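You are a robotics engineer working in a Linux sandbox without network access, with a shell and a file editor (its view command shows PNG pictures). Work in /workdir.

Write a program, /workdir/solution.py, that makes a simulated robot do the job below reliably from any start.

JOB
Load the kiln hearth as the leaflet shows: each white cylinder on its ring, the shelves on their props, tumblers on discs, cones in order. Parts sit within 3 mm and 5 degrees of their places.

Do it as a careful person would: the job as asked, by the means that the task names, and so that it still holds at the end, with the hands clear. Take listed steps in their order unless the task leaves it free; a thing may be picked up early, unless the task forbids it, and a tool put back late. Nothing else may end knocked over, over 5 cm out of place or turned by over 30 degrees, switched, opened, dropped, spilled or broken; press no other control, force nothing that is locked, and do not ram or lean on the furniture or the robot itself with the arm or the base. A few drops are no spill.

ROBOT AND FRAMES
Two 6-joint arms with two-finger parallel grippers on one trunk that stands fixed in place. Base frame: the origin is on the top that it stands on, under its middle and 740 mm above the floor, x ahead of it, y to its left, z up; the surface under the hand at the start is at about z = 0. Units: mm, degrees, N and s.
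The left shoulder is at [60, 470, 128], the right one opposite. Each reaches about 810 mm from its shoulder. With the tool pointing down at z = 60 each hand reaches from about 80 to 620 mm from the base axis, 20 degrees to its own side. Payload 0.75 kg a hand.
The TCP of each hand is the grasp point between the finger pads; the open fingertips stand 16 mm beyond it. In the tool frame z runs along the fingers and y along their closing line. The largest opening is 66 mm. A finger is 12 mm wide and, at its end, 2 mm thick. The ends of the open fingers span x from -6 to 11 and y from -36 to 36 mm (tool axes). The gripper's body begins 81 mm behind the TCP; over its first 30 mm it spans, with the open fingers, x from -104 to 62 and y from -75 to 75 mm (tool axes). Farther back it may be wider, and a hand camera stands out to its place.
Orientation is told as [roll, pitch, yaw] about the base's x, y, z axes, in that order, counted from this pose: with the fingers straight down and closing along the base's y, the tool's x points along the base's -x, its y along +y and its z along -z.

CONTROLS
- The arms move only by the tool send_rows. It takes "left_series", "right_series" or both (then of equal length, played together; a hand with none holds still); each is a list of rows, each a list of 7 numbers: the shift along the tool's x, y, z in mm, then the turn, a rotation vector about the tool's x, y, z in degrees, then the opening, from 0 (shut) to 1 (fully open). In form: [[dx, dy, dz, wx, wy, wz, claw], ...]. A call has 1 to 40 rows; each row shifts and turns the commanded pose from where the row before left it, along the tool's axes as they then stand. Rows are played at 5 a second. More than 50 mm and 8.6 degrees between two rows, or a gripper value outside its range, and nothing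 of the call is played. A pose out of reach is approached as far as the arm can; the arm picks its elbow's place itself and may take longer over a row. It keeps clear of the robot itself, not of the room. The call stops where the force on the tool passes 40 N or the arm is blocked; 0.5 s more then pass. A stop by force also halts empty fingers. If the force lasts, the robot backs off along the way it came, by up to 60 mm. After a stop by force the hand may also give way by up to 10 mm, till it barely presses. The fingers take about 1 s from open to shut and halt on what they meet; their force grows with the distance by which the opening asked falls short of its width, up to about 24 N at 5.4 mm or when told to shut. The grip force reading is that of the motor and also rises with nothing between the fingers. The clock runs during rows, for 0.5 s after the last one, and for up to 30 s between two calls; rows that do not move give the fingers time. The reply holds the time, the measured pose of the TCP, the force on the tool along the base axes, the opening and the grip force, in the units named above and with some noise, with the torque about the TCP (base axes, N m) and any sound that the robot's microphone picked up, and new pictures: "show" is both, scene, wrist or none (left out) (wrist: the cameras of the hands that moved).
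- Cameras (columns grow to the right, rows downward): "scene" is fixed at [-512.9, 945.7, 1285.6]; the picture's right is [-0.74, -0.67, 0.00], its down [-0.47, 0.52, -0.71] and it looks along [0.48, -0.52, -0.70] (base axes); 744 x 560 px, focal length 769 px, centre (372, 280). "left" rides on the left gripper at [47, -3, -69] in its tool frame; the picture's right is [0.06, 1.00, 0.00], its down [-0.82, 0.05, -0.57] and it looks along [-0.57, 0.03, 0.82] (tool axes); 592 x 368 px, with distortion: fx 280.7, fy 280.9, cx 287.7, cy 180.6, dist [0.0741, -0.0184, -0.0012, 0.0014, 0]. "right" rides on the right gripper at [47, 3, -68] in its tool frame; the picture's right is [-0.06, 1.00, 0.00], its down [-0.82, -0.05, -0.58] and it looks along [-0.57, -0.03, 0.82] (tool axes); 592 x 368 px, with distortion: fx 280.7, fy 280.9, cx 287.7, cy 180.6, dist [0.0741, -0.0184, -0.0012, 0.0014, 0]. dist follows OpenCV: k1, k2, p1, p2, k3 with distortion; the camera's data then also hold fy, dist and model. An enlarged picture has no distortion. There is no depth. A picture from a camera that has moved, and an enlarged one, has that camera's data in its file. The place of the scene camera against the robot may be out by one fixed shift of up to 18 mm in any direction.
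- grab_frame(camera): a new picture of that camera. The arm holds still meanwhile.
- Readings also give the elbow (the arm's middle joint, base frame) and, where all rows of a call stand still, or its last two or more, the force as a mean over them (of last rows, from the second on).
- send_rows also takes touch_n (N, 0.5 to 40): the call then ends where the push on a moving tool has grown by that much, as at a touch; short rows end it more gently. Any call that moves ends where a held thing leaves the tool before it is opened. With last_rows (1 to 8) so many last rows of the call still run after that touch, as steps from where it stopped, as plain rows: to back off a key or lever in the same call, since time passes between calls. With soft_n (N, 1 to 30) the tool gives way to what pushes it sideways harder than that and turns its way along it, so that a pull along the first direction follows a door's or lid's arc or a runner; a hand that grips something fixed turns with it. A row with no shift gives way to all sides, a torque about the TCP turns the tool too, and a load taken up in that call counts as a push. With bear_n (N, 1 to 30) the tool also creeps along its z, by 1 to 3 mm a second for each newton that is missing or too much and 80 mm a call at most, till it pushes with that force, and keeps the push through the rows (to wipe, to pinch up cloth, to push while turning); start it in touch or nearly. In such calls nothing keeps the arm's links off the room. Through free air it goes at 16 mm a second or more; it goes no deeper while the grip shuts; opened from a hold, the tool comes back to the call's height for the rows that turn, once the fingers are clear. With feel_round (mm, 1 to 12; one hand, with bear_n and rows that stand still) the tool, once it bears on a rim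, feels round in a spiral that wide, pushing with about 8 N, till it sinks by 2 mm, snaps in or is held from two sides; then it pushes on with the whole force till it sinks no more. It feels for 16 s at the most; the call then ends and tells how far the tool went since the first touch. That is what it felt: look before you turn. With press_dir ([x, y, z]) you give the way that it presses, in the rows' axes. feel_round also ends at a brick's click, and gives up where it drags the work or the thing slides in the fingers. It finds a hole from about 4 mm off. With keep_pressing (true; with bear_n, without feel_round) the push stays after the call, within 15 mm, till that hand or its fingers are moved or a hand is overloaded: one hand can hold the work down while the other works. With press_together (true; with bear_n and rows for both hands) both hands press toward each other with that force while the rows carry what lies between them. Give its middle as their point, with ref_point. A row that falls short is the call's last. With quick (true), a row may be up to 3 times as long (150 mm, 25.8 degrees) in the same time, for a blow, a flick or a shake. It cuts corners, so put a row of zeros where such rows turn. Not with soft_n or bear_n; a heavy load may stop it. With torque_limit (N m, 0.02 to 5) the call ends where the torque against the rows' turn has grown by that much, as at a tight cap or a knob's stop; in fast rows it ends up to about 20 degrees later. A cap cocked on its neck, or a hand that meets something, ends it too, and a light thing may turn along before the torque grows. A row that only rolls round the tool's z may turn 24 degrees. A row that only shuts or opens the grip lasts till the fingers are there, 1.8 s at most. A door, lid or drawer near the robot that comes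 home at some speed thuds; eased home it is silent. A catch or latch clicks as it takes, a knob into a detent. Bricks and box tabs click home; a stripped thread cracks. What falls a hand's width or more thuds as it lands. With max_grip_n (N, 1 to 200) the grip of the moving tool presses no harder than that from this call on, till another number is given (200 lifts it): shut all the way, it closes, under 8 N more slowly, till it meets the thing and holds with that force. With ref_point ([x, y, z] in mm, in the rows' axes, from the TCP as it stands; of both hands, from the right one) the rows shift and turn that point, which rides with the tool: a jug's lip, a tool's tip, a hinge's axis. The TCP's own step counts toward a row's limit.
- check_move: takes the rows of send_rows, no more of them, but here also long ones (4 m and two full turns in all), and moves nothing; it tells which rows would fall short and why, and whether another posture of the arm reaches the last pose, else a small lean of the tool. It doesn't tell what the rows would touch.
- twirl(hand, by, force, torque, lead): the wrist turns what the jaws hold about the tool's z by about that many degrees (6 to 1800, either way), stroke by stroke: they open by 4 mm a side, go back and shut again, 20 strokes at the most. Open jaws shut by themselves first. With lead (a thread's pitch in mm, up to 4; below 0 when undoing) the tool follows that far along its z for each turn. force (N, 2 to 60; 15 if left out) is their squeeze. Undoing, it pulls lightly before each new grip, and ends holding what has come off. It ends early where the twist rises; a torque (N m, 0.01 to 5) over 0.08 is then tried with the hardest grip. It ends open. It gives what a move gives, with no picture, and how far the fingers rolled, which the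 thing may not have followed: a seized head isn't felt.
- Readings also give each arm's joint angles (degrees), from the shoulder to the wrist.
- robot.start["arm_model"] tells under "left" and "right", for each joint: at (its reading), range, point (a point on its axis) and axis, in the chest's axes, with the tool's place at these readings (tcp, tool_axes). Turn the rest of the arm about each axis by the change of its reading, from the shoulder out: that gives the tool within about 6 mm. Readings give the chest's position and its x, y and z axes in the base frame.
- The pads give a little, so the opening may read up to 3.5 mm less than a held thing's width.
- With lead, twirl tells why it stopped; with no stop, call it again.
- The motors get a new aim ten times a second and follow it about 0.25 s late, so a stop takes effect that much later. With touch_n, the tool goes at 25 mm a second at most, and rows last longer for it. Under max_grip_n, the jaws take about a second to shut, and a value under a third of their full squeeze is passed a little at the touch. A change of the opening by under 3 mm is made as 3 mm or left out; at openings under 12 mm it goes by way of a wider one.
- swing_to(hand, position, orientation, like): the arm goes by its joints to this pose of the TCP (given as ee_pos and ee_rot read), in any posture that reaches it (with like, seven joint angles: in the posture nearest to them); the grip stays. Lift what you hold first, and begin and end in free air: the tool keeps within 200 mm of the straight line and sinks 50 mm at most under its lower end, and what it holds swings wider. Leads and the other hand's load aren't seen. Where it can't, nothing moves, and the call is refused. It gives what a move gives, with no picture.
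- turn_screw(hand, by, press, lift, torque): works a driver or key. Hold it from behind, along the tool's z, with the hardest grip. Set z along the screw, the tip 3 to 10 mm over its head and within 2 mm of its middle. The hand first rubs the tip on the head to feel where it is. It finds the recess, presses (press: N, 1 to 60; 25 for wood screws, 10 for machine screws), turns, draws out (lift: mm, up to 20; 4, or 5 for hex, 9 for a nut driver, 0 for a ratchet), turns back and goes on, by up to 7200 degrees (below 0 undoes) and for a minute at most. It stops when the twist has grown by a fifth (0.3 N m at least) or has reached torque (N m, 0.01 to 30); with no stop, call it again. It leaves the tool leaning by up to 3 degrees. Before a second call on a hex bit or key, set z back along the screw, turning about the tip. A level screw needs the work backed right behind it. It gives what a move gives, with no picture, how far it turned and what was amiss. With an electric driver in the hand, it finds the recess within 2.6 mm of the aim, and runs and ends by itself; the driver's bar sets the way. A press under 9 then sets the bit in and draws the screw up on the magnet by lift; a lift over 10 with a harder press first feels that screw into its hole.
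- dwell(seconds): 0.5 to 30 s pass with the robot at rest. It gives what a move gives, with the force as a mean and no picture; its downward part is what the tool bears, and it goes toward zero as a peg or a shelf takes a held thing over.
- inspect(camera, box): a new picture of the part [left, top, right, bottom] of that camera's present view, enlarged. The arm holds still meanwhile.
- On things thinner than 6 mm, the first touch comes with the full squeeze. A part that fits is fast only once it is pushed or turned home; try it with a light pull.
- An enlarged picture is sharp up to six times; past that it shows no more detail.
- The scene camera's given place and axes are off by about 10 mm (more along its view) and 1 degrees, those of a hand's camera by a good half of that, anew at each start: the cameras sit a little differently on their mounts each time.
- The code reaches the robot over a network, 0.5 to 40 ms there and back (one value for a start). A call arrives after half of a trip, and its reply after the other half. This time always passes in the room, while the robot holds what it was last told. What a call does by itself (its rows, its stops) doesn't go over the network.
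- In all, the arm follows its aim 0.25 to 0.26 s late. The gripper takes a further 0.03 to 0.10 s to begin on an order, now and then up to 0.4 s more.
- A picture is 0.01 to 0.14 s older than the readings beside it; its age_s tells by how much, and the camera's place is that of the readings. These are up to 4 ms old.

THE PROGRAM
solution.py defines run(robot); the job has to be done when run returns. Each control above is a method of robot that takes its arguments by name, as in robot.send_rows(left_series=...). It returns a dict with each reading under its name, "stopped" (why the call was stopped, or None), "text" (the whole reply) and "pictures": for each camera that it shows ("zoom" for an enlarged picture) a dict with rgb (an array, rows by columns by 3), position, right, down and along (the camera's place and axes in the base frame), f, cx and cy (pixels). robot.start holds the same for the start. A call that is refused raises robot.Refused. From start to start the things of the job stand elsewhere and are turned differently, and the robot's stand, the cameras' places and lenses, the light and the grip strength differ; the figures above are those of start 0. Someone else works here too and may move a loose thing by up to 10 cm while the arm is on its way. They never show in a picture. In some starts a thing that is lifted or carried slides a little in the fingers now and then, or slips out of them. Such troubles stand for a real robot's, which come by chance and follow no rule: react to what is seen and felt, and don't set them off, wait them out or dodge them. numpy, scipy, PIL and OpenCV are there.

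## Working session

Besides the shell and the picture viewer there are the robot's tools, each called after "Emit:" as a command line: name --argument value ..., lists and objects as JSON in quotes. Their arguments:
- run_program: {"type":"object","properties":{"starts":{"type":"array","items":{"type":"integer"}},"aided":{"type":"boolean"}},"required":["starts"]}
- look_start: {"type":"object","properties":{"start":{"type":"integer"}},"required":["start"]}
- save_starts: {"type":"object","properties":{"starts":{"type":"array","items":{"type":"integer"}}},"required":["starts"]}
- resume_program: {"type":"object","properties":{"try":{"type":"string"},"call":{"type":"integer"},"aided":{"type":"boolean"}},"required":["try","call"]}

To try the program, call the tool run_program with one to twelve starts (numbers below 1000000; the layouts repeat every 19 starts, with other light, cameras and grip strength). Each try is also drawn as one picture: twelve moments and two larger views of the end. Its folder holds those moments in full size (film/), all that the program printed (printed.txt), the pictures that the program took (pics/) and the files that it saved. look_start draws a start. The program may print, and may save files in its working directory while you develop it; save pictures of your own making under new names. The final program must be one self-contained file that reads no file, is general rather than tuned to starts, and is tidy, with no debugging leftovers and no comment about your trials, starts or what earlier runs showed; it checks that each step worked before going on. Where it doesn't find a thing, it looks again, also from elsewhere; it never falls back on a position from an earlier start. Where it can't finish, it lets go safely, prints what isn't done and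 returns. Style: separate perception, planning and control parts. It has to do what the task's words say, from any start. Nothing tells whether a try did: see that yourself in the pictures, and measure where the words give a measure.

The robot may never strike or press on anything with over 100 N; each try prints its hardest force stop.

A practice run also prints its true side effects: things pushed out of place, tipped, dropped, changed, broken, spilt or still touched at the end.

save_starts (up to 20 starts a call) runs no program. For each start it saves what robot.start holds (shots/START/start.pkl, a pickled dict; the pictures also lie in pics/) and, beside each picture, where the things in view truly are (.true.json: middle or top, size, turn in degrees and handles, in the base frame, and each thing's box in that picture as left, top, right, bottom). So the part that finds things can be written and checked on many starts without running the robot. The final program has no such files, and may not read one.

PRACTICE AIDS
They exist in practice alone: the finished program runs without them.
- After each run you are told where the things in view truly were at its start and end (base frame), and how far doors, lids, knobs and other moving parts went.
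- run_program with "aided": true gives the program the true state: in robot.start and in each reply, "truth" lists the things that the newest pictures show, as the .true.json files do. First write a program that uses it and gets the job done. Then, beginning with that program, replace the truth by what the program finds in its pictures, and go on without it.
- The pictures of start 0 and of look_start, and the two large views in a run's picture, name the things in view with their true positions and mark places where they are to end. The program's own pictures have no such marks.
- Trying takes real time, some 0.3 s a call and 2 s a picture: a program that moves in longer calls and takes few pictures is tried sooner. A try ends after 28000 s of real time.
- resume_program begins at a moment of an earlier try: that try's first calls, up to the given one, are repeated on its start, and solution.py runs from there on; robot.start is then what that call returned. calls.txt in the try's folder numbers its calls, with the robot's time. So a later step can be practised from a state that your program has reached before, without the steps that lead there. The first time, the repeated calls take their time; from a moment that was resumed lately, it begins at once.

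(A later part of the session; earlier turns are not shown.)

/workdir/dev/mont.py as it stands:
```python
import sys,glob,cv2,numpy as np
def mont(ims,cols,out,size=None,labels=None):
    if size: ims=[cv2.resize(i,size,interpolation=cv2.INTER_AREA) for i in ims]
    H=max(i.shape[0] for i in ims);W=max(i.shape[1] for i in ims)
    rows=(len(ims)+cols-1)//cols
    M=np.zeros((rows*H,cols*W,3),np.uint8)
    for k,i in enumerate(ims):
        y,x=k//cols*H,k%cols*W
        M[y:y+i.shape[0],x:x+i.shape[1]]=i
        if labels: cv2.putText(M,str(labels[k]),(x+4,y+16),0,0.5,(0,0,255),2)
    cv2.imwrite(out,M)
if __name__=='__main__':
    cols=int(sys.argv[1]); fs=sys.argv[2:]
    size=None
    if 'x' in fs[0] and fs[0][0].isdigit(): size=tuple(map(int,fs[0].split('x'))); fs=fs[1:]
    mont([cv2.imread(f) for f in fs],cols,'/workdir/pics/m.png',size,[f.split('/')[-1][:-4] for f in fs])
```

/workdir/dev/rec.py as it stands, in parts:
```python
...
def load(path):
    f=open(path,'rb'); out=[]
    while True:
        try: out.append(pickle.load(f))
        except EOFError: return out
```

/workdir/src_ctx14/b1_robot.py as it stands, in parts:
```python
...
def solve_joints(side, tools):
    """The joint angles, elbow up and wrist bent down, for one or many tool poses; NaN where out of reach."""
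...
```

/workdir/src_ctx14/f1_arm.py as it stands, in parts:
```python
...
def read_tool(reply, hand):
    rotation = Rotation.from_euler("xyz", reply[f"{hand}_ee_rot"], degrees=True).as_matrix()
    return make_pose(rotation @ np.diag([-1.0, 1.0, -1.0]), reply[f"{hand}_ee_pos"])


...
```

```bash
cd /workdir; cat src/b2_things.py src/e2_grasps.py
```

```text
# ======================================================================================================
# Models: the things of the job, and the leaflet's plan
# ======================================================================================================

TABLE_SIZE = np.array([800, 1400])
HEARTH_TOP, POCKET_DEPTH = 46.0, 5.0
RINGS = {"wide": (31, 43, 0), "narrow": (21, -43, 40), "medium": (26, -43, -34)}
POCKETS = [(x, y) for x in (43, -43) for y in (94, -94)]
BOARD_SIZE, BOARD_TOP, SLAT_TOP = (290, 260), 9.0, 17.0
SOCKETS, SOCKET_DEPTH, SOCKET_PLAY = (34, 0, -34), 9.0, 0.6
CONE_RADII = (10.4, 3.95)
TOLERANCE = np.array([3.0, 5.0])   # mm and degrees


def hearth_shape():
    """The hearth; its x points to the rear, its origin lies on the table under the plate's middle."""
    shape = Shape(3.0).add_box(rectangle(176, 250), 26, HEARTH_TOP, 0, (0, 1, 1))
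    for radius, x, y in RINGS.values():
        shape.add_ring(radius, 1.8, x, y, HEARTH_TOP)
    for x, y in POCKETS:
        shape.add_recess(rectangle(58.5, 30.4, x, y), HEARTH_TOP, 0.5)
    shape.solids += [block((-90, -127, 0), (90, 127, 26)), block((-120, -50, 5), (-90, 50, 22))]
    return shape


def plaque_shape():
    shape = Shape(2.0).add_box(rectangle(29.7, 99.7), -7, 7)
    for y in SOCKETS:
        shape.add_recess(polygon(12.0, 3, 0, y), 6, 1.0)   # the lower edge of its bevel
    return shape


def tile_shape():
    shape = Shape(2.0).add_box(rectangle(33.8, 35.9), -35, -28.2, 1.2, (0.3, 0.3, 1), Shape.ROUND)
    shape.add_box(rectangle(7.1, 35.9), -28.2, -11, 1.2, (0, 0.3, 0), Shape.ROUND)
    return shape.add_box(rectangle(7.2, 35.9), -11, 19, 1.2, (0.7, 1, 1), Shape.ROUND)


def shelf_shape():
    shape = Shape(4.0).add_box(rectangle(58, 226), -5, 5, (1, 0, 1))
    shape.samples[np.abs(shape.samples[:, 3]) > 0.5, 16] *= 3   # the short edges alone fix it lengthwise
    return shape


def cone_shape():
    base, top = (at_height(polygon(radius, 3), z) for radius, z in zip(CONE_RADII, (-30, 30)))
    return Shape(2.0).add_prism(base, top, 0, (0.7, 1, 2.5))


def board_shape(with_rack):
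    shape = Shape(5.0).add_box(rectangle(*BOARD_SIZE), 0, BOARD_TOP, 0, (0.3, 0, 1))
    if with_rack:
        shape.add_box(rectangle(34, 124, -116, -60), BOARD_TOP, 17, 0, (0.3, 0, 1))
    else:
        for y in (80, -80):
            shape.add_box(rectangle(160, 12, 58, y), BOARD_TOP, SLAT_TOP, 0, (0, 0, 0.3))
    return shape


def leaflet_shape():
    """The leaflet on its stand; the origin is the middle of its lower edge."""
    side = np.array([[0, 0, 0], [188, 0, 0], [166, 0, 252]], float)
    shape = solids_shape(Solid(np.vstack([side + Y * 210, side - Y * 210])))
    corners = [side[0] + Y * 210, side[0] - Y * 210, side[2] - Y * 210, side[2] + Y * 210]
    face = unit(cross(corners[1] - corners[0], corners[2] - corners[1]))
    for start, end in zip(corners, corners[1:] + corners[:1]):
        tangent = unit(end - start)
        shape.add_edge(along(start, end, 6.0), tangent, face, face, bright=cross(face, tangent))
    return shape


HEARTH = hearth_shape()
BOARDS = {1: board_shape(False), -1: board_shape(True)}
LEAFLET = leaflet_shape()
TABLETOP = Shape(8.0).add_box(rectangle(*TABLE_SIZE), -30, 0, 0, (0, 0, 1))
WALLS = solids_shape(block((400, -900, 0), (600, 900, 1200)), block((-600, -900, 0), (600, -700, 1200)))
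GROUND = Body(solids_shape(block((-2000, -2000, -100), (2000, 2000, 0))), np.eye(4))


@dataclass(eq=False)
class Kind:
    """A kind of part, in the frame in which it is loaded: z up, x to the hearth's rear."""
    name: str
    shape: Shape
    tint: tuple            # log(red / green) and log(blue / green), less those of the grey table
    turns: int             # it looks the same after 1 / turns of a turn about its z; 0 for a round part
    rests: tuple           # the directions that can point down when it lies on a level, the usual one first
    leans: tuple           # some that are likely to when it leans on something
    flips: bool = False    # it looks the same upside down
    mottle: float = 0.0    # how far its tint varies from spot to spot

    @property
    def vivid(self):
        """Whether its colour sets it apart from the table and the boards."""
        return np.linalg.norm(self.tint) > 0.4

    @cached_property
    def symmetries(self):
        count = self.turns or 24
        spins = [make_pose(turn(Z * 360 * i / count)) for i in range(count)]
        return np.array(spins + [spin @ make_pose(turn(X * 180)) for spin in spins if self.flips])

    @cached_property
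    def mass_centre(self):
        corners = self.shape.corners
        grid = np.array(list(itertools.product(*np.linspace(corners.min(0), corners.max(0), 24).T)))
        return Z * grid[Body(self.shape, np.eye(4)).distance(grid) < 0.01, 2].mean()

    @cached_property
    def grain(self):
        """How near to its pose a guess has to come for the fit to find it."""
        return 1.3 * self.shape.bounds[1] ** 0.5

    @cached_property
    def tumbles(self):
        """Turns about its centre of mass that, between them, come near to every way in which it can look."""
        rotations, half = Rotation.random(60000, 0).as_matrix(), np.ptp(self.shape.corners, axis=0) / 2
        tree, covered, poses = KDTree((rotations * half).reshape(-1, 9)), np.zeros(len(rotations), bool), []
        for index, rotation in enumerate(rotations):
            if not covered[index]:
                alike = (rotation @ self.symmetries[:, :3, :3] * half).reshape(-1, 9)
                covered[list(itertools.chain(*tree.query_ball_point(alike, self.grain)))] = True
                poses.append(make_pose(rotation, -rotation @ self.mass_centre))
        return np.array(poses)

    @cached_property
    def undersides(self):
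        """For each of its tumbles, points on the side that is down."""
        undersides = []
        for points in transform_each(self.tumbles, np.vstack([solid.surface for solid in self.shape.solids])):
            points = points[np.argsort(points[:, 2])].astype(np.float32)
            undersides.append(points[np.unique(points[:, :2] // (0.9 * self.grain) @ [1, 1000], return_index=True)[1]])
        return undersides

    def resting(self, down, x, y, level, yaw):
        """The pose in which it lies on a level with the given direction down."""
        axis = cross(down, -Z) if abs(down[2]) < 0.999 else X
        rotation = turn(Z * yaw) @ turn(unit(axis) * angle_between(down, -Z))
        return make_pose(rotation, (x, y, level + (self.shape.corners @ down).max()))

    def yaws(self, down, step):
        """The yaws at which it looks different, when it lies with the given direction down."""
        same = sum(angle_between(symmetry[:3, :3] @ down, down) < 1 for symmetry in self.symmetries)
        return np.linspace(0, 360 / same, 1 if same > 6 else int(np.ceil(360 / same / step)), endpoint=False)


def leaning(towards, angle):
    """The direction that points down in a part that leans by the angle."""
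    return np.sin(np.radians(angle)) * towards - np.cos(np.radians(angle)) * Z


def cup(name, diameter, height, tint):
    return Kind(name, Cylinder(diameter / 2, height, 2.0, 1.8, 3.4, 7.0), tint, 0, (-Z, X, Z), (leaning(X, 15),))


def cone(name, tint):
    return Kind(name, cone_shape(), tint, 3, (-Z, unit([-60, 0, 3.22])), (leaning(-X, 25), leaning(-X, 55)))


WHITE = (0.04, -0.02)
WIDE = cup("wide cylinder", 56, 48, WHITE)
MEDIUM = cup("medium cylinder", 46, 54, WHITE)
NARROW = cup("narrow cylinder", 36, 60, WHITE)
GREEN = cup("green tumbler", 42, 52, (-0.21, -0.15))
BLUE = cup("blue tumbler", 42, 52, (-0.24, 0.34))
PROP = Kind("prop", Shape().add_box(rectangle(54, 26), -37.5, 37.5, (1, 0, 1)), (0.21, -0.31), 2,
            (-Z, Y, X), (leaning(Y, 22), leaning(X, 16)), True)
SHELF = Kind("shelf", shelf_shape(), (0.04, -0.15), 2, (-Z, Z), (), True, 0.08)
DISC = Kind("disc", Cylinder(25.96, 8, 1.0, 1.0), (0.52, -0.31), 0, (-Z,), (leaning(X, 15), leaning(X, 40)), True)
PLAQUE = Kind("plaque", plaque_shape(), (0.01, 0.02), 1, (-Z, Z, X, -X, Y, -Y), (leaning(X, 18), leaning(-X, 18)))
TILE = Kind("tile", tile_shape(), (0.47, -0.18), 2, (-Z, unit([47.2, 0, 13.3]), Y), (leaning(Y, 15), leaning(X, 15)))
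YELLOW = cone("yellow cone", (0.12, -0.76))
PINK = cone("pink cone", (0.43, 0.11))
PURPLE = cone("purple cone", (0.22, 0.47))
CONES = [YELLOW, PINK, PURPLE]
KINDS = [WIDE, MEDIUM, NARROW, GREEN, BLUE, PROP, SHELF, DISC, PLAQUE, TILE, *CONES]
COUNTS = {kind: {PROP: 4, SHELF: 2, DISC: 2}.get(kind, 1) for kind in KINDS}


@dataclass(eq=False)
class Part(Body):
    """A body of a kind."""
    kind: Kind = None

    @property
    def surface(self):
        return transform(self.pose, np.vstack([solid.surface for solid in self.shape.solids]))


def part(kind, pose):
    return Part(kind.shape, pose, kind)


def twins(thing, others):
    """A cone's mirror images in its faces share many edges with it; these are the ones that would rest better."""
    def oddness(pose):
        downs = -(pose @ thing.kind.symmetries)[:, 2, :3]
        lean = min(angle_between(downs, rest).min() for rest in thing.kind.rests)
        sunk = -min(body.distance(transform(pose, thing.shape.corners)).min() for body in supports)
        return lean + 3 * max(sunk - 1, 0)

    if thing.kind not in CONES:
        return []
    supports = [GROUND, *(body for body in others if body.shape in (HEARTH, SHELF.shape, *BOARDS.values()))]
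    foot, top = (np.array([-radius / 2, 0, z]) for radius, z in zip(CONE_RADII, (-30, 30)))
    images = thing.pose @ thing.kind.symmetries @ motion(np.append(np.zeros(3), 180 * unit(top - foot)), foot)
    return [part(thing.kind, pose) for pose in images if oddness(pose) < oddness(thing.pose) - 2]


@dataclass(eq=False)
class Slot:
    """A place in the leaflet: its pose in the hearth's frame, and the places that it rests on."""
    name: str
    kind: Kind
    pose: np.ndarray
    bases: tuple = ()
    depth: float = 0.0   # of the recess that it goes into

    @property
    def level(self):
        return transform(self.pose, self.kind.shape.corners)[:, 2].min()


def leaflet_plan():
    """The places in the order of the leaflet's steps."""
    def slot(name, kind, x, y, level, bases=(), depth=0.0):
        return Slot(name, kind, kind.resting(-Z, x, y, level - depth, 0), tuple(bases), depth)

    def top(base):
        return transform(base.pose, base.kind.shape.corners)[:, 2].max()

    rows, sides = {"rear": 43, "front": -43}, {"left": 1, "right": -1}
    cups = [slot(kind.name, kind, *RINGS[ring][1:], HEARTH_TOP)
            for ring, kind in (("narrow", NARROW), ("wide", WIDE), ("medium", MEDIUM))]
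    props = {(row, side): slot(f"{row} {side} prop", PROP, x, 94 * sides[side], HEARTH_TOP, (), POCKET_DEPTH)
             for side in ("right", "left") for row, x in rows.items()}
    rear, front = (slot(f"{row} shelf", SHELF, x, 0, top(props[row, "left"]), [props[row, side] for side in sides])
                   for row, x in rows.items())
    discs = [slot(f"{side} disc", DISC, 43, 55 * sign, top(rear), [rear]) for side, sign in sides.items()]
    tumblers = [slot(kind.name, kind, *disc.pose[:2, 3], top(disc), [disc]) for kind, disc in zip((GREEN, BLUE), discs)]
    plaque = slot("plaque", PLAQUE, -43, 40, top(front), [front])
    tile = slot("tile", TILE, -43, -65, top(front), [front])
    cones = [slot(kind.name, kind, -43, 40 + y, top(plaque), [plaque], SOCKET_DEPTH)
             for kind, y in zip(CONES, SOCKETS)]
    return [*cups, *props.values(), rear, front, *discs, *tumblers, plaque, tile, *cones]


PLAN = leaflet_plan()
LEVELS = {kind: np.array([0, BOARD_TOP, SLAT_TOP, *(slot.level for slot in PLAN if slot.kind in (kind, WIDE, DISC))])
          for kind in KINDS}
LEVELS[SHELF] = LEVELS[SHELF][LEVELS[SHELF] != BOARD_TOP]   # on a board, the shelves lie on its slats


# ======================================================================================================
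# Planning: grasps, and the room that they need
# ======================================================================================================

class Relief(HeightMap):
    """Tells quickly how much room there is for a hand coming from above."""

    MARGINS = np.array([0, 1.5, 3, 6, 12])
    UPWARD = 0.4   # a gap above a surface counts as 1 / UPWARD times as wide as one beside it

    def __init__(self, bodies):
        super().__init__([*bodies, *GUARDS])
        self.layers = np.array([self.widened(margin) + np.float32(self.UPWARD * margin) for margin in self.MARGINS])
        self.spikes = np.vstack([np.zeros((0, 3)), *(transform(body.pose, SPIKES[body.shape])
                                                     for body in bodies if body.shape in SPIKES)])

    def room(self, poses, points):
        """For each pose, the margin that the points (one set, or one for each pose) keep from the relief."""
        rooms = np.zeros(len(poses))
        for first in range(0, len(poses), 400):
            rows = slice(first, first + 400)
            placed = transform_each(poses[rows], points if points.ndim == 2 else points[rows])
            cells = self.indices(placed)
            gaps = np.array([(placed[..., 2] - layer[cells]).min(1) for layer in self.layers])
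            shares = np.clip(gaps[:-1] / np.maximum(gaps[:-1] - gaps[1:], 1e-6), 0, 1)
            rooms[rows] = np.diff(self.MARGINS) @ shares
        return rooms

    def hand_room(self, tools, opening):
        """The margin of the open hand. Thin parts could slip between its points, so theirs are tested against it."""
        rooms = self.room(tools, hand_points([opening])[0])
        offsets = self.spikes - tools[:, None, :3, 3]
        tool, spike = np.nonzero((dot(offsets, offsets) < 200 ** 2) & (rooms[:, None] > 0))
        points = np.einsum("kji,kj->ki", tools[tool, :3, :3], offsets[tool, spike])
        beside = np.column_stack([points[:, 0], np.abs(points[:, 1]) - opening / 2, points[:, 2]])
        for shape, growths, own in ((FINGER, FINGER_GROWTHS, beside), (PALM, PALM_GROWTHS, points)):
            for solid, growth in zip(shape.solids, growths):
                np.minimum.at(rooms, tool, solid.distance(own) - growth)
        return rooms

    def free_spots(self, world, radius, near, count):
        """Level spots on the table or on its boards, well spread: roomy ones that are not far from some points."""
        steps = cv2.morphologyEx(self.heights, cv2.MORPH_GRADIENT, np.ones((3, 3), np.uint8)) > 1.0
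        level, low = (cv2.distanceTransform((~mask).astype(np.uint8), cv2.DIST_L2, 5) * self.CELL
                      for mask in (steps, self.heights > SLAT_TOP + 1))
        spots = level_grid((340, 0), 260, 640, 10.0)
        cells = tuple(self.cells(spots).T)
        spots[:, 2] = self.heights[cells]
        rooms = np.where((level[cells] > radius + 6) & (low[cells] > radius + 14), np.minimum(low[cells], 90), 0)
        rooms[~world.on_table(spots)] = 0
        rooms[np.min([np.linalg.norm(spots - shoulder(side), axis=1) for side in SIDES.values()], axis=0) > 600] = 0
        rooms /= 1 + np.linalg.norm(spots[:, None] - near, axis=2).mean(1) / 500
        return spots[[column for _, column in best_ratings(rooms[None], spots, count, 60)]]


def spread_points(shape, spacings, growths):
    """Points on a shape's solids, each solid with its own spacing and grown by its own margin."""
    points = []
    for solid, spacing, growth in zip(shape.solids, spacings, growths):
        _, first = np.unique(np.floor(solid.surface / spacing), axis=0, return_index=True)
        own = np.vstack([solid.corners, solid.surface[first]])
        points.append(own + growth * unit(own - solid.centre))
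    return np.vstack(points)


FINGER_GROWTHS, PALM_GROWTHS = (0, 1, 3), (7, 5, 7, 7)
FINGER_POINTS = spread_points(FINGER, (5, 10, 20), FINGER_GROWTHS)
PALM_POINTS = spread_points(PALM, (20, 16, 20, 40), PALM_GROWTHS)
SPIKES = {kind.shape: spread_points(kind.shape, (14, 14, 14), (0, 0, 0)) for kind in (TILE, *CONES)}
LINK_POINTS = {index: spread_points(LINKS[index], (60, 60), (12, 12)) for index in (2, 3, 4)}
FINGER_GAP = 5.0       # between each finger and the part on the way down to it
HOVER = 55.0           # how far above a grasp or a place the hand stops to look
STEEPEST = 58.0        # the tool's largest angle from pointing down
TIGHTEST = 1.0         # the least room between the hand and other things
RELAY_COST = 5.0
SKEWS = (0, 7, -7, 14, -14)
FIRM, GENTLE = 200.0, 4.5   # limits of the grip force in N, for lifting a part and for sliding it


def hand_points(openings):
    fingers = FINGER_POINTS + np.asarray(openings)[:, None, None] / 2 * Y
    palms = np.broadcast_to(PALM_POINTS, (len(fingers), *PALM_POINTS.shape))
    return np.concatenate([fingers, fingers * [1, -1, 1], palms], axis=1)


@dataclass
class Grasps:
    """Poses of the tool in a part's frame, with the width held, the spot touched, a cost and a force for each."""
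    tools: np.ndarray
    widths: np.ndarray
    contacts: np.ndarray
    costs: np.ndarray
    forces: np.ndarray

    def __getitem__(self, index):
        return Grasps(*(column[index] for column in vars(self).values()))

    @property
    def openings(self):
        return np.minimum(self.widths + 2 * FINGER_GAP, WIDEST)

    def skewed(self, angle):
        """The same grasps with the tool leaning along its closing line; the part rights itself between the pads."""
        lifts = np.maximum(self.openings / 2 * np.sin(np.radians(abs(angle))) - 2.5, 0)
        lifted = shifted(self.tools, -lifts[:, None] * self.tools[:, :3, 2])
        return replace(self, tools=lifted @ motion(np.array([0, 0, 0, angle, 0, 0]), PADS))


def grasp_fan(contact, closing, width, cost=0.0, depth=7.0, floor=None, step=10):
    """Grasps that close along one line, coming from all round it; the fingertips stay above a floor, if given."""
    for angle in range(0, 360, step):
        approach = turn(closing * angle) @ (X if closing[2] else -Z)
        rotation = np.column_stack([cross(closing, approach), closing, approach])
        tool = make_pose(rotation, contact - rotation @ [1.5, 0, FINGERTIP - depth])
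        if floor is not None and approach[2] < 0:
            tool[2, 3] += max(0.0, floor - transform(tool, FINGER.solids[0].corners)[:, 2].min())
        if floor is None or approach[2] < -0.5:
            yield tool, width, contact, cost, FIRM


def cone_fans():
    """Across a face and the opposite edge.

    A lying cone's faces slope too much to lift it by; a gentle grip on them can only slide it. It is lifted from end
    to end or, where it overhangs a step, by the two edges of the face that it lies on.
    """
    def radius(z):
        return np.interp(z, (-30, 30), CONE_RADII)

    def from_lying(z, closing, width, floor, force):
        return [(inverse(lying) @ tool, width, z * Z, 6.0, force)
                for tool, *_ in grasp_fan(transform(lying, z * Z) * [1, 1, 0], closing, width, depth=0.0, floor=floor)]

    lying, fans = YELLOW.resting(YELLOW.rests[1], 0, 0, 0, 0), []
    for side in (1, -1):
        fans += [grasp_fan(np.array([radius(z) / 4, 0, z]), side * X, 1.5 * radius(z), cost)
                 for z, cost in ((6, 0), (16, 1), (-2, 2.5))]
        fans += [grasp_fan(np.array([-radius(z) / 2, 0, z]), side * Y, 3 ** 0.5 * radius(z), cost, depth=4.5)
                 for z, cost in ((9, 5), (15, 6), (2, 6.5))]
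        fans += [from_lying(0, side * X, 60.0, 1.3, FIRM),
                 from_lying(-8, side * Y, 3 ** 0.5 * radius(-8) - 2, 1.8, GENTLE)]
    return fans


def grasps_of(kind):
    width, length, height = np.ptp(kind.shape.corners, axis=0)
    if kind is DISC:
        fans = [grasp_fan(-1.5 * Z, Y, width, depth=3.0, floor=-2.4)]
    elif kind is SHELF:
        fans = [grasp_fan(y * Y, X, width, cost + abs(y) / 6, depth, floor, 5)
                for depth, floor, cost in ((8.0, -9.0, 0.0), (3.0, -3.4, 3.0)) for y in (0, 12, -12)]
    elif kind is PLAQUE:
        fans = [grasp_fan(y * Y, side * X, width, abs(y) / 12, depth=5.0) for y in (0, 15, -15) for side in (1, -1)]
        fans += [grasp_fan(z * Z, side * X, width, 0.2, depth=2.8) for z in (1.2, -1.2) for side in (1, -1)]
        fans += [grasp_fan(y * Y, side * Z, height, 2.0) for y in (17, -17) for side in (1, -1)]
    elif kind is PROP:
        fans = [grasp_fan(z * Z, axis, size, cost + extra) for z, cost in ((24, 0.0), (30, 0.8), (12, 0.5), (0, 1.0))
                for axis, size, extra in ((Y, length, 0.0), (X, width, 0.5))]
    elif kind is TILE:
        fans = [grasp_fan(z * Z, axis, size, cost + extra) for z, cost in ((5, 0.0), (11, 0.7), (-9, 1.5))
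                for axis, size, extra in ((X, 7.0, 0.0), (Y, length, 2.0))]
        fans += [grasp_fan(-13 * Z, Y, length, 3.5, depth=4.0, step=5)]
    elif kind in CONES:
        fans = cone_fans()
    else:
        fans = [grasp_fan(z * Z, Y, width, cost)
                for z, cost in ((height / 2 - 13, 0.0), (height / 2 - 7, 0.8), (0, 0.8), (13 - height / 2, 1.5))]
    grasps = Grasps(*(np.array(column, float) for column in zip(*itertools.chain(*fans))))
    backs = hand_points(grasps.widths)[:, hand_points([0])[0, :, 2] < -45]
    return grasps[Body(kind.shape, np.eye(4)).distance(transform_each(grasps.tools, backs)).min(1) > 3]


GRASPS = {kind: grasps_of(kind) for kind in KINDS}


def leeway(joints):
    """The joints' room; that of a nearly straight elbow counts for less, as it yields little reach."""
    return np.fmin(joint_room(joints), 0.4 * (joints[:, 2] - USABLE_JOINTS[0, 2]))


def hand_costs(model, tools, openings, relief, start=None):
    """The cost of having the hand at each of some poses, coming from a posture if given; infinite where it can't be."""
    joints, costs, rooms = model.rough_joints(tools), np.full(len(tools), np.inf), np.zeros(len(tools))
    reach = np.minimum(leeway(joints), leeway(model.rough_joints(shifted(tools, HOVER * Z))))
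    for opening in np.unique(openings):
        same = (openings == opening) & (reach > 1.5)
        rooms[same] = relief.hand_room(tools[same], opening)
    roomy = rooms > TIGHTEST
    frames = model.frames(joints[roomy])
    for index, points in LINK_POINTS.items():
        rooms[roomy] = np.minimum(rooms[roomy], relief.room(frames[:, index], points))
    roomy = rooms > TIGHTEST
    tools, joints, reach, rooms = (column[roomy] for column in (tools, joints, reach, rooms))
    costs[roomy] = ((angle_between(tools[:, :3, 2], -Z) / 32) ** 2 + (7 / reach) ** 2 + (5.5 / rooms) ** 2
                    + (angle_between(tools[:, :3, :3] @ model.mount[:3, 2], -Z) / 62) ** 4
                    + (0 if start is None else travel(start, joints) / 250))
    return costs


def station_costs(model, kind, poses, grasps, relief, start=None):
    """The cost of each grasp (columns) on the part at each pose (rows), and its best tool pose among the symmetries."""
    turned = poses[:, None] @ kind.symmetries
    approaches = turned[..., 2, :3] @ grasps.tools[:, :3, 2].T
    slopes = np.degrees(np.arcsin(np.clip(np.abs(turned[..., 2, :3] @ grasps.tools[:, :3, 1].T), 0, 1)))
    station, symmetry, grasp = np.nonzero((approaches < -np.cos(np.radians(STEEPEST))) & (slopes < 32))
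    tools = turned[station, symmetry] @ grasps.tools[grasp]
    levers = np.einsum("kij,kj->ki", turned[station, symmetry, :3, :3], grasps.contacts[grasp] - kind.mass_centre)
    costs = (hand_costs(model, tools, grasps.openings[grasp], relief, start)
             + (slopes[station, symmetry, grasp] / 12) ** 2
             + dot(levers[:, :2], levers[:, :2]) / 16 ** 2 + (np.minimum(levers[:, 2], 0) / 10) ** 2)
    least = np.full((len(poses), len(grasps.costs)), np.inf)
    best = np.zeros((*least.shape, 4, 4))
    order = np.argsort(-costs)
    least[station[order], grasp[order]], best[station[order], grasp[order]] = costs[order], tools[order]
    return least, best
```

```bash
cd /workdir; cat src/d3_tracking.py; grep -n "NaN\|nan\|Error" -B8 runs/038_start213/log.txt | tail -40
```

```text
# ======================================================================================================
# Perception: what is known of the table, and keeping it up to date
# ======================================================================================================

UNSURVEYED = Body(solids_shape(block((-100, -900, 0), (900, 900, 110)), block((500, -350, 0), (900, 350, 330)),
                               block((660, -900, 0), (900, 900, 1200)), block((-600, -900, 0), (900, -582, 1200))),
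                  np.eye(4))


def nearest_symmetry(kind, pose, other):
    """Of the poses that look the same as the first, the one that is turned least from the other."""
    poses = pose @ kind.symmetries
    best = poses[np.einsum("kij,ij->k", poses[:, :3, :3], other[:3, :3]).argmax()]
    return best if kind.turns else best @ flat_pose(0, 0, 0, yaw_of(inverse(best) @ other))


def seated(thing, slight=2.2):
    """A resting part's pose, rid of the slight tilt and the slight gap to a level that only measuring gave it."""
    pose, axis = thing.pose, thing.pose[:3, 2] * np.sign(thing.pose[2, 2])
    if angle_between(axis, Z) < (6.0 if thing.kind is SHELF else slight):
        pose = motion(np.append(np.zeros(3), unit(cross(axis, Z)) * angle_between(axis, Z)), thing.position) @ pose
    gap = min(LEVELS[thing.kind] - transform(pose, thing.shape.corners)[:, 2].min(), key=abs)
    return shifted(pose, gap * Z) if abs(gap) < 4.6 else pose


def misplacement(thing, target):
    """How far a part is from a pose: in mm and in degrees."""
    twist = twist_between(nearest_symmetry(thing.kind, target, thing.pose), thing.pose)
    return np.linalg.norm(twist[:3]), np.linalg.norm(twist[3:])


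class World:
    """The fixtures, the parts whose places are known, and which of those are loaded."""

    def __init__(self):
        self.hearth = self.table = None
        self.boards, self.fixtures, self.clutter = [], [UNSURVEYED], []
        self.parts, self.loaded, self.forgotten = [], {}, []
        self.trimmings = Counter()

    def bodies(self, *without):
        things = [*STAND, *self.fixtures, *self.clutter, *self.boards, self.hearth, *self.parts]
        return [body for body in things if body is not None and body not in without]

    @property
    def load(self):
        """The hearth, and the loaded parts whose bases are loaded too."""
        return [self.hearth, *(thing for slot, thing in self.loaded.items() if self.loaded.keys() >= {*slot.bases})]

    @property
    def footing(self):
        """The hearth, and the loaded parts that stand right on it."""
        return [self.hearth, *(thing for slot, thing in self.loaded.items() if not slot.bases)]

    @property
    def loose(self):
        return [thing for thing in self.parts if thing not in self.loaded.values()]

    @property
    def supports(self):
        return [*self.boards, *(body for body in self.load if body.shape in (HEARTH, SHELF.shape))]

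    @property
    def missing(self):
        counts = {kind: count - sum(thing.kind is kind for thing in self.parts) for kind, count in COUNTS.items()}
        return {kind: count for kind, count in counts.items() if count}

    @property
    def hints(self):
        """The missing parts, as they were last seen."""
        return [thing for thing in self.forgotten[-8:] if thing.kind in self.missing]

    def on_table(self, points):
        """Which points lie over the table, well within its edges."""
        return np.all(np.abs(transform(inverse(self.table.pose), points)[..., :2]) < TABLE_SIZE / 2 - 25, axis=-1)

    def riders(self, thing):
        """The loaded parts that stay in a part while it is set right."""
        return [other for other in self.loaded.values() if thing.kind is PLAQUE and other.kind in CONES]

    def places(self, slot):
        """A slot's pose on the hearth, and on the part that it rests on as that truly lies; a socket has only that."""
        on_hearth = self.hearth.pose @ slot.pose
        if len(slot.bases) != 1 or slot.bases[0] not in self.loaded:
            return on_hearth, on_hearth
        base = slot.bases[0]
        on_base = nearest_symmetry(base.kind, self.loaded[base].pose, on_hearth) @ inverse(base.pose) @ slot.pose
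        return on_base if slot.depth else on_hearth, on_base

    def target(self, slot):
        return blend(*self.places(slot), 0.5)

    def error(self, slot, thing):
        """The largest share of the tolerance by which a part, or a socket in it, is off a place of the slot."""
        errors = [misplacement(thing, place) / TOLERANCE for place in self.places(slot)]
        if slot.kind in CONES and angle_between(thing.pose[:3, 2], Z) < 0.1:
            return np.max(errors) / 2.5   # upright on its socket's floor, it has less play than the cameras can tell
        if slot.kind is PLAQUE:
            sockets = np.outer(SOCKETS, Y)
            offsets = transform(thing.pose, sockets) - transform(self.hearth.pose @ slot.pose, sockets)
            errors += [[(np.linalg.norm(offsets, axis=1).max() + SOCKET_PLAY) / TOLERANCE[0], 0]]
        return np.max(errors)

    def trim_clutter(self, kind):
        """Take in the generous outlines of clutter near the loose parts of a kind; returns whether there was any."""
        near = [body for body in self.clutter if self.trimmings[body] < 3
                and any(body.distance(thing.corners).min() < 90 for thing in self.loose if thing.kind is kind)]
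        for body in near:
            solid = body.shape.solids[0]
            shares = np.maximum(1 - 10 / np.ptp(solid.corners, axis=0), 0.3)
            body.shape = solids_shape(Solid(solid.centre + shares * (solid.corners - solid.centre)))
        self.trimmings.update(near)
        return bool(near)

    def add(self, thing):
        """Note a part, which may have been taken for clutter so far."""
        self.parts.append(thing)
        self.clutter = [body for body in self.clutter if thing.distance(body.shape.solids[0].centre[None])[0] > 10]

    def count_loaded(self, slot, thing):
        self.loaded[slot] = thing
        if slot.kind in CONES:
            thing.pose = nearest_symmetry(thing.kind, self.target(slot), thing.pose)

    def unload(self, thing):
        self.loaded = {slot: other for slot, other in self.loaded.items() if other is not thing}

    def forget(self, thing):
        self.unload(thing)
        self.parts.remove(thing)
        self.forgotten.append(thing)


def tool_spread(tool, spread):
    """The covariance of a twist whose standard deviations are given along a tool's axes."""
    axes = np.kron(np.eye(2), tool[:3, :3])
    return axes @ np.diag(np.square(spread)) @ axes.T


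def fit_held(views, thing, tool, first_grip, others):
    """Fit a part in the fingers: as it lay before, unless it has clearly slid, swung or rolled between them."""
    pivot = transform(tool, PADS)

    def fit_from(twist, spread, reach):
        start = motion(twist, pivot)
        fit = register(views, [Body(thing.shape, start @ thing.pose)], pivot, tool_spread(tool, spread), reach, others)
        fit.shift = fit.shift @ start
        return fit

    loose, slides = (3, 0.7, 3, 1.5, 6, 3), [np.zeros(3), 8 * Z, 16 * Z, 8 * X, -8 * X]
    steady = fit_from(np.zeros(6), (0.03,) * 6, 0.0)
    fits = [fit_from(np.zeros(6), loose, reach) for reach in (1.5, 4.0)]
    fits.append(fit_from(twist_between(np.eye(4), tool @ inverse(thing.pose @ first_grip), pivot), loose, 1.5))
    if thing.kind in CONES:
        fits += [fit_from(np.append(np.zeros(3), roll * thing.pose[:3, 2]), (2, 2, 2, 6, 6, 6), 3.0)
                 for roll in (0, 30, -30)]
    for swings in ((0,), (12, -12), (25, -25), (45, -45), (70, -70)):
        if max(fit.support for fit in [steady, *fits]) < 0.55:
            fits += [fit_from(np.append(tool[:3, :3] @ slide, tool[:3, 1] * swing), loose, 6.0)
                     for slide in slides for swing in swings]
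    moved = max(fits, key=lambda fit: fit.evidence * fit.support ** 2)
    clearly = moved.merit > steady.merit + 3 + 0.12 * steady.expected and moved.support > steady.support + 0.08
    log(f"   held steady {steady.support:.2f}/{steady.evidence:.0f} moved {moved.support:.2f}/{moved.evidence:.0f}", twist_between(np.eye(4), inverse(tool) @ moved.shift @ tool, 9 * Z), "TAKEN" if clearly else "")  # dev
    return moved if clearly else steady


def doubt(fit, spread):
    """The covariance that a fit leaves of a prior one, with a floor for the errors of the models."""
    return np.linalg.inv(fit.information + np.linalg.inv(spread)) + np.diag(np.repeat([0.25, 0.1], 3) ** 2)


def line_up(views, bodies, pivot, spread, reach, others):
    """Correct the pose of a camera by its views of bodies whose places are known."""
    fit = register(views, bodies, pivot, spread, reach, others)
    if fit.support < 0.45:
        fit.shift, fit.information = np.eye(4), np.zeros((6, 6))
    for view in views:
        view.move(inverse(fit.shift) @ view.pose)
    return fit


def fit_resting(views, thing, others, reach):
    """Fit a part at rest: as it is thought to lie, unless it fits as well upright, or clearly better otherwise."""
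    def fit_from(pose, reach, sink, lean):
        spread = (5, 5, sink, lean, lean, 8)
        fit = register(views, [Body(thing.shape, pose)], thing.position, spread, reach, others, play=0.25)
        fit.shift = fit.shift @ pose @ inverse(thing.pose)
        return fit

    tilt = angle_between(thing.pose[:3, 2] * np.sign(thing.pose[2, 2]), Z)
    lean = 0.15 if tilt < 0.5 else 1.0
    best = fit_from(thing.pose, 1.5, 1.0, lean)
    trials = [(thing.pose, 4.0, 1.0, lean, 0.02), (thing.pose, reach, 1.0, lean, 0.05),
              (thing.pose, reach, 3.0, 6.0, 0.14)]
    if 0.5 < tilt < 15:
        trials.append((seated(thing, 15), reach, 1.0, 0.15, -0.02))
    trials += [(twin.pose, 3.0, 1.0, 1.0, 0.05) for twin in twins(thing, others)]
    for *start, margin in trials:
        fit = fit_from(*start)
        if fit.merit > best.merit + margin * best.expected:
            best = fit
    return best


def still_there(views, thing, others):
    """Whether the views leave it likely that a part is at its place; the first view, if clear, refines the place."""
    fits = [register([view], [thing], thing.position, (4, 4, 1.5, 1, 1, 4), 7.0, others, play=0.5) for view in views]
    log(f"     near {thing.kind.name}", *[f"{f.support:.2f}/{f.expected:.0f} {twist_between(thing.pose, f.shift @ thing.pose)[:3]}" for f in fits])  # dev
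    if fits[0].support > 0.66 and fits[0].evidence > 50:
        thing.pose = seated(part(thing.kind, fits[0].shift @ thing.pose))
    telling = [fit for fit in fits if fit.expected > 30]
    return not telling or max(fit.support for fit in telling) > 0.35


def measure_loaded(views, world, slot):
    """Measure a loaded part anew, if the views show enough of it; returns its error, infinite if it is gone."""
    thing = world.loaded[slot]
    others = world.bodies(thing)
    views, pose = showing(views, thing, others), thing.pose
    fit = fit_resting(views, thing, others, 6.0)
    if fit.support < 0.7:
        placed = part(thing.kind, nearest_symmetry(thing.kind, world.target(slot), pose))
        second = fit_resting(views, placed, others, 6.0)
        if second.merit > fit.merit + 0.03 * fit.expected:
            fit, pose = second, placed.pose
    log(f"  check {slot.name} {world.error(slot, part(thing.kind, seated(part(thing.kind, fit.shift @ pose)))):.2f} sup {fit.support:.2f}/{fit.expected:.0f}")  # dev
    if fit.expected > 65:
        if fit.support < 0.43:
            return np.inf
        thing.pose = seated(part(thing.kind, fit.shift @ pose))
    return world.error(slot, thing)
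626-  File "/workdir/src/g1_cell.py", line 26, in go
627-    route = plan_route(arm.model, arm.joints, goal, opening, self.obstacles(arm, held), load)
628-  File "/workdir/src/e1_routes.py", line 67, in plan_route
629-    path = np.vstack([start, paced(model.side, corners, 22.0)])
630-                             ~~~~~^^^^^^^^^^^^^^^^^^^^^^^^^^^
631-  File "/workdir/src/e1_routes.py", line 37, in paced
632-    fine = np.vstack([np.linspace(a, b, int(np.abs(b - a).max() / 2) + 2) for a, b in zip(path, path[1:])])
633-                                        ~~~^^^^^^^^^^^^^^^^^^^^^^^^^
634:ValueError: cannot convert float NaN to integer
```

```bash
cd /workdir; cat src/b1_robot.py; sed -n 595,634p runs/038_start213/log.txt | cut -c1-220
```

```text
# ======================================================================================================
# Models: the robot
# ======================================================================================================

SIDES = {"left": 1, "right": -1}
WIDEST = 66.0          # the gripper's largest opening
FINGERTIP = 16.0       # how far the fingertips stand beyond the TCP
PADS = 9.0 * Z         # where the pads usually touch a part, in the tool's frame
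WRIST = 200.0          # from the wrist's centre to the TCP
UPPER_ARM, FOREARM, ELBOW_CRANK = np.hypot(60, 300), 300.0, np.degrees(np.arctan2(60, 300))
JOINT_STEPS = np.array([[0, 0, 0], [0, 0, 0], [60, 0, 300], [200, 0, 0], [100, 0, 0], [105, 0, 0]], float)
JOINT_AXES = (2, 1, 1, 0, 1, 0)
FLANGE = make_pose(turn(Y * 90), X * 95)
USABLE_JOINTS = np.array([[-58, -85, 26, -115, 14, -165], [75.5, 64, 165, 115, 118, 165]], float)
CAMERA_PLACE = np.array([47.0, -2.8, -68.5])   # the left hand's camera in its tool's frame, as drawn
PARKS = np.array([*([waist, lean, bend, 0, 105, 0] for lean, bend in ((-45, 115), (-25, 95))
                    for waist in (0, 20, -20, 40)),
                  [0, -62, 150, 0, 25, 0], [-40, -45, 145, 0, 25, 0], [-20, 22, 60, 0, 105, 0], [0, -10, 70, 0, 25, 0]])


def shoulder(side):
    return np.array([60.0, 470.0 * side, 128.0])


def axis_turns(axis, angles):
    """Poses that turn about a coordinate axis."""
    i, j = (axis + 1) % 3, (axis + 2) % 3
    poses = np.tile(np.eye(4), (*np.shape(angles), 1, 1))
    poses[..., i, i] = poses[..., j, j] = np.cos(np.radians(angles))
    poses[..., j, i] = np.sin(np.radians(angles))
    poses[..., i, j] = -poses[..., j, i]
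    return poses


def joint_signs(side):
    return np.array([-side, 1, 1, -side, 1, -side])


def link_frames(side, joints):
    """The poses of the six links and of the tool, for one or many rows of joint angles."""
    angles = joints * joint_signs(side) - [0, 0, 90, 0, 0, 0]
    frames = [make_pose(position=shoulder(side))]
    for index, (axis, step) in enumerate(zip(JOINT_AXES, JOINT_STEPS)):
        link = axis_turns(axis, angles[..., index])
        link[..., :3, 3] = step
        frames.append(frames[-1] @ link)
    return np.stack([*frames[1:], frames[-1] @ FLANGE], axis=-3)


def solve_joints(side, tools):
    """The joint angles, elbow up and wrist bent down, for one or many tool poses; NaN where out of reach."""
    x, y, z = np.moveaxis(tools[..., :3, 3] - WRIST * tools[..., :3, 2] - shoulder(side), -1, 0)
    cosine = (x * x + y * y + z * z - UPPER_ARM ** 2 - FOREARM ** 2) / (2 * UPPER_ARM * FOREARM)
    bend = np.arccos(np.where(np.abs(cosine) < 1, cosine, np.nan))
    lean = np.arctan2(np.hypot(x, y), z) - np.arctan2(FOREARM * np.sin(bend), UPPER_ARM + FOREARM * cosine)
    waist, lean, bend = np.degrees([np.arctan2(y, x), lean, bend])
    forearm = axis_turns(2, waist) @ axis_turns(1, lean + bend - 90)
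    wrist = np.swapaxes(forearm[..., :3, :3], -1, -2) @ tools[..., :3, :3] @ FLANGE[:3, :3].T
    twist, pitch, roll = np.degrees([np.arctan2(wrist[..., 1, 0], -wrist[..., 2, 0]),
                                     np.arccos(np.clip(wrist[..., 0, 0], -1, 1)),
                                     np.arctan2(wrist[..., 0, 1], wrist[..., 0, 2])])
    return np.stack([waist, lean - ELBOW_CRANK, bend + ELBOW_CRANK, twist, pitch, roll], -1) * joint_signs(side)


def joint_room(joints):
    """The least angle that any joint has left within its usable range; negative outside of it."""
    room = np.minimum(joints - USABLE_JOINTS[0], USABLE_JOINTS[1] - joints).min(-1)
    return np.nan_to_num(room, nan=-90.0)


class ArmModel:
    """Where an arm's tool and camera truly are, given the angles that its motors read.

    The errors are: six joint offsets, six joint sags, the base's twist and the camera mount's twist.
    """

    SPREAD = np.array([3] * 6 + [0.01, 0.5, 0.5, 0.5, 0.5, 0.01] + [4, 4, 3, 0.5, 0.5, 0.5] + [5] * 3 + [0.7] * 3)

    def __init__(self, side, mount, errors=np.zeros(24)):
        self.side, self.given_mount, self.errors = side, mount, errors
        self.base = motion(errors[12:18], shoulder(side) * [1, 1, 0])
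        self.mount = mount @ motion(errors[18:], np.zeros(3))

    def moved(self, shift):
        """The same model with a correction in the base frame."""
        model = copy.copy(self)
        model.base = shift @ self.base
        return model

    def offsets(self, joints):
        frames = link_frames(self.side, joints)
        axes = np.stack([frames[..., i, :3, axis] for i, axis in enumerate(JOINT_AXES)], -2)
        weight = frames[..., 6:, :3, 3] - 110 * frames[..., 6:, :3, 2]
        levers = cross(weight - frames[..., :6, :3, 3], -Z)
        return self.errors[:6] + self.errors[6:12] * dot(axes, levers) * joint_signs(self.side) / 400

    def frames(self, joints):
        return self.base @ link_frames(self.side, joints + self.offsets(joints))

    def tool(self, joints):
        return self.frames(joints)[..., 6, :, :]

    def camera(self, joints):
        return self.tool(joints) @ self.mount

    def rough_joints(self, tools):
        return solve_joints(self.side, inverse(self.base) @ tools) - self.errors[:6]

    def joints(self, tools):
        true = solve_joints(self.side, inverse(self.base) @ tools)
        return true - self.offsets(true - self.offsets(true))


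def solids_shape(*solids):
    shape = Shape()
    shape.solids = list(solids)
    return shape


def finger_section(z, x_from, x_to, inner, outer):
    return [[x, y, z] for x in (x_from, x_to) for y in (inner, outer)]


FINGER = solids_shape(
    Solid(finger_section(16, -3, 6, 0, 2.5) + finger_section(-8, -14, 17, 1, 13)),
    Solid(finger_section(-8, -14, 17, 1, 13) + finger_section(-50, -34, 38, 3, 31)),
    block((-36, -8, -81), (40, 31, -50)))
OTHER_FINGER = solids_shape(*(Solid(solid.corners * [1, -1, 1]) for solid in FINGER.solids))
PALM = solids_shape(block((-42, -76, -112), (42, 76, -80)), block((38, -16, -92), (66, 16, -60)),
                    block((-106, -26, -158), (-40, 26, -100)), block((-45, -32, -170), (30, 32, -110)))
LINKS = {1: solids_shape(block((-24, -36, 110), (24, 36, 325)), block((0, -48, 272), (88, 48, 328))),
         2: solids_shape(block((-25, -48, -24), (70, 48, 24)), block((70, -24, -20), (205, 24, 20))),
         3: solids_shape(block((-5, -40, -26), (125, 40, 26))),
         4: solids_shape(block((-20, -36, -30), (75, 36, 62)))}
PEDESTAL = solids_shape(Solid(np.vstack([at_height(polygon(112, 16), z) for z in (0, 22)])),
                        Solid(np.vstack([at_height(polygon(78, 16), z) for z in (0, 82)])),
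                        Solid(np.vstack([at_height(polygon(60, 12), z) for z in (0, 170)])),
                        block((-200, -55, 0), (0, 55, 72)))
MAST = solids_shape(Solid(np.vstack([at_height(polygon(48, 16), z) for z in (0, 40)])),
                    Solid(np.vstack([at_height(polygon(38, 12), z) for z in (0, 110)])),
                    Solid(np.vstack([at_height(polygon(26, 8), 80), at_height(polygon(26, 8, -160), 520)])),
                    block((-190, -70, 500), (-40, 70, 780)))
STAND = [Body(PEDESTAL, make_pose(position=shoulder(side) * [1, 1, 0])) for side in SIDES.values()]
STAND.append(Body(MAST, np.eye(4)))
GUARD = solids_shape(*(Solid(np.vstack([at_height(polygon(radius, 16), z) for z in (0, top)]))
                       for radius, top in ((112, 80), (92, 200))))
GUARDS = [Body(GUARD, body.pose) for body in STAND[:2]]   # the arms refuse to take a hand nearer to a shoulder


def finger_bodies(tool, opening):
    return [Body(FINGER, tool @ make_pose(position=Y * opening / 2)),
            Body(OTHER_FINGER, tool @ make_pose(position=-Y * opening / 2))]


def arm_bodies(frames, opening):
    """An arm's links, palm and fingers."""
    links = [Body(shape, frames[..., index, :, :]) for index, shape in LINKS.items()]
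    return [*links, Body(PALM, frames[..., 6, :, :]), *finger_bodies(frames[..., 6, :, :], opening)]
  File "/workdir/src/g3_handling.py", line 30, in lose
    raise Lost(f"the {thing.kind.name} {why}", thing.position)
lib.Lost: the prop is not where it should be

During handling of the above exception, another exception occurred:

Traceback (most recent call last):
  File "solution.py", line 8, in run
    job.work()
    ~~~~~~~~^^
  File "/workdir/src/h_job.py", line 91, in work
    self.advance(self.open_slots[0])
    ~~~~~~~~~~~~^^^^^^^^^^^^^^^^^^^^
  File "/workdir/src/h_job.py", line 72, in advance
    self.take_stock(transfer, trouble)
    ~~~~~~~~~~~~~~~^^^^^^^^^^^^^^^^^^^
  File "/workdir/src/h_job.py", line 84, in take_stock
    self.surveyor.search(trouble.near)
    ~~~~~~~~~~~~~~~~~~~~^^^^^^^^^^^^^^
  File "/workdir/src/g2_survey.py", line 153, in search
    self.search_everywhere(1)
    ~~~~~~~~~~~~~~~~~~~~~~^^^
  File "/workdir/src/g2_survey.py", line 165, in search_everywhere
    self.find_missing(sum(self.survey_views(spots, shuffle).values(), []), level_grid(*WORKTOP, GRID))
                          ~~~~~~~~~~~~~~~~~^^^^^^^^^^^^^^^^
  File "/workdir/src/g2_survey.py", line 107, in survey_views
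    for view in self.look_from_above(arm, target, 380, shuffle)]
                ~~~~~~~~~~~~~~~~~~~~^^^^^^^^^^^^^^^^^^^^^^^^^^^
  File "/workdir/src/g2_survey.py", line 83, in look_from_above
    cell.go(arm, posture)
    ~~~~~~~^^^^^^^^^^^^^^
  File "/workdir/src/g1_cell.py", line 26, in go
    route = plan_route(arm.model, arm.joints, goal, opening, self.obstacles(arm, held), load)
  File "/workdir/src/e1_routes.py", line 67, in plan_route
    path = np.vstack([start, paced(model.side, corners, 22.0)])
                             ~~~~~^^^^^^^^^^^^^^^^^^^^^^^^^^^
  File "/workdir/src/e1_routes.py", line 37, in paced
    fine = np.vstack([np.linspace(a, b, int(np.abs(b - a).max() / 2) + 2) for a, b in zip(path, path[1:])])
                                        ~~~^^^^^^^^^^^^^^^^^^^^^^^^^
ValueError: cannot convert float NaN to integer
```

```bash
cd /workdir; grep -n "Traceback" runs/038_start213/log.txt; sed -n 560,590p runs/038_start213/log.txt | cut -c1-260; tail -5 runs/038_start213/calls.txt | cut -c1-400; ls runs/038_start213; cat dev/rec.py
```

```text
579:[2995] Traceback (most recent call last):
601:Traceback (most recent call last):
[2836] CHECKPOINT t=2737 cpu=505 mem=543
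[2836] rear left prop: prop at [414.83 -10.91  61.02] by left tilt 51 skew 0 cost 13.3 final True to [417.45  11.11  78.5 ]
[2838]    sight [ 0.12  1.05 -0.45  0.63  0.56 -1.41] sup 0.39 ev 33
[2838] TROUBLE the prop is not where it should be
[2839] LOST the prop is not where it should be
[2854]   found prop [414.36 -10.5   60.24] tilt 79 sup 0.58 col 0.64
[2929]   found prop [289.38  24.21  94.23] tilt 0 sup 0.46 col 0.48
[2941]   check narrow cylinder 0.48 sup 0.73/117
[2941]   check wide cylinder 0.09 sup 0.74/254
[2941]   check medium cylinder 0.02 sup 0.77/186
[2941]   check rear right prop 0.23 sup 0.80/283
[2941]   check front right prop 0.21 sup 0.81/244
[2941]   check front left prop 0.38 sup 0.73/68
[2941] CHECKPOINT t=2848 cpu=532 mem=543
[2941] rear left prop: prop at [289.38  24.21  94.23] by right tilt 20 skew 0 cost 7.4 final True to [417.45  11.11  78.5 ]
[2943]    sight [ 14.17  -7.63  -3.81  -0.99 -31.12 -14.17] sup 0.30 ev 25
[2943] TROUBLE the prop is not where it should be
[2944] LOST the prop is not where it should be
[2959]   found prop [415.27 -11.36  59.38] tilt 78 sup 0.50 col 0.58
[2995] Traceback (most recent call last):
  File "/workdir/src/h_job.py", line 68, in advance
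    handler.run()
    ~~~~~~~~~~~^^
  File "/workdir/src/g3_handling.py", line 295, in run
    self.grasp()
    ~~~~~~~~~~^^
  File "/workdir/src/g3_handling.py", line 83, in grasp
    arm, thing, grip = self.arm, self.thing, self.approach()
                                             ~~~~~~~~~~~~~^^
  File "/workdir/src/g3_handling.py", line 66, in approach
    self.sight_resting(self.close_up(1.8), 8.0)
2991 2895.7 s inspect
2992 2895.8 s inspect
2993 2895.8 s inspect
2994 2895.9 s inspect
2995 2902.5 s send_rows
calls.pkl
calls.txt
ck
end.pkl
film
film.png
fm
log.txt
pics
printed.txt
snap
solution.py
trace.pkl
"""records every call (without pictures) to calls.pkl (streamed)"""
import pickle,time,numpy as np
def slim(r):
    return {**r,'text':'','pictures':{k:{a:b for a,b in p.items() if a!='rgb'} for k,p in r.get('pictures',{}).items()}}
class Rec:
    def __init__(s,robot,keep=True):
        s.r=robot; s.start=robot.start; s.Refused=robot.Refused; s.f=open('calls.pkl','wb'); s.n=0; s.truth=[]
        pickle.dump(('start',{},slim(robot.start)),s.f)
    def __getattr__(s,name):
        def call(**kw):
            s.n+=1
            try: r=getattr(s.r,name)(**kw)
            except s.Refused as e:
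                pickle.dump((name,kw,'REFUSED '+str(e)),s.f); s.f.flush(); raise
            pickle.dump((name,kw,slim(r)),s.f); s.f.flush()
            if r.get('truth'): s.truth=(s.truth+[(s.n,r['truth'])])[-12:]
            return r
        return call
def load(path):
    f=open(path,'rb'); out=[]
    while True:
        try: out.append(pickle.load(f))
        except EOFError: return out
```

```bash
cd /workdir; cat > /tmp/n1.py <<'EOF'
import sys; sys.path.insert(0,'/workdir/dev')
from lib import *
from rec import load
C=load('/workdir/runs/038_start213/calls.pkl')
for i in range(2984,len(C)):
    n,kw,r=C[i]
    if n=='send_rows':
        h='left' if 'left_series' in kw else 'right'
        print(i,n,h,len(kw[h+'_series']), r if isinstance(r,str) else (r[h+'_joint angles'],r['stopped'],r[h+'_ee_pos']))
        if not isinstance(r,str): print(solve_joints(SIDES[h],read_tool(r,h)))
EOF
python /tmp/n1.py; grep -c . runs/038_start213/calls.txt; tail -12 runs/038_start213/calls.txt
```

```text
2985 send_rows left 11 ([20.1, 28.9, 0.0, 38.3, 13.6, 105.2, 78.7], None, [511.6, 255.9, 284.6])
[ 20.16  28.75  38.56  13.6  105.18  78.67]
2990 send_rows left 18 ([-41.7, 35.5, 0.0, 43.5, 54.7, 91.5, 116.1], None, [567.1, 703.4, 280.9])
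[-41.7   35.3   43.69  54.65  91.46 116.1 ]
2995 send_rows left 30 ([38.5, -28.4, 0.0, 97.5, 0.6, 104.0, -1.8], None, [225.9, 335.1, 328.8])
[ 38.52 -28.56  97.64   0.66 103.94  -1.81]
2995
2984 2888.5 s inspect
2985 2891.3 s send_rows
2986 2891.3 s inspect
2987 2891.4 s inspect
2988 2891.4 s inspect
2989 2891.5 s inspect
2990 2895.7 s send_rows
2991 2895.7 s inspect
2992 2895.8 s inspect
2993 2895.8 s inspect
2994 2895.9 s inspect
2995 2902.5 s send_rows
```

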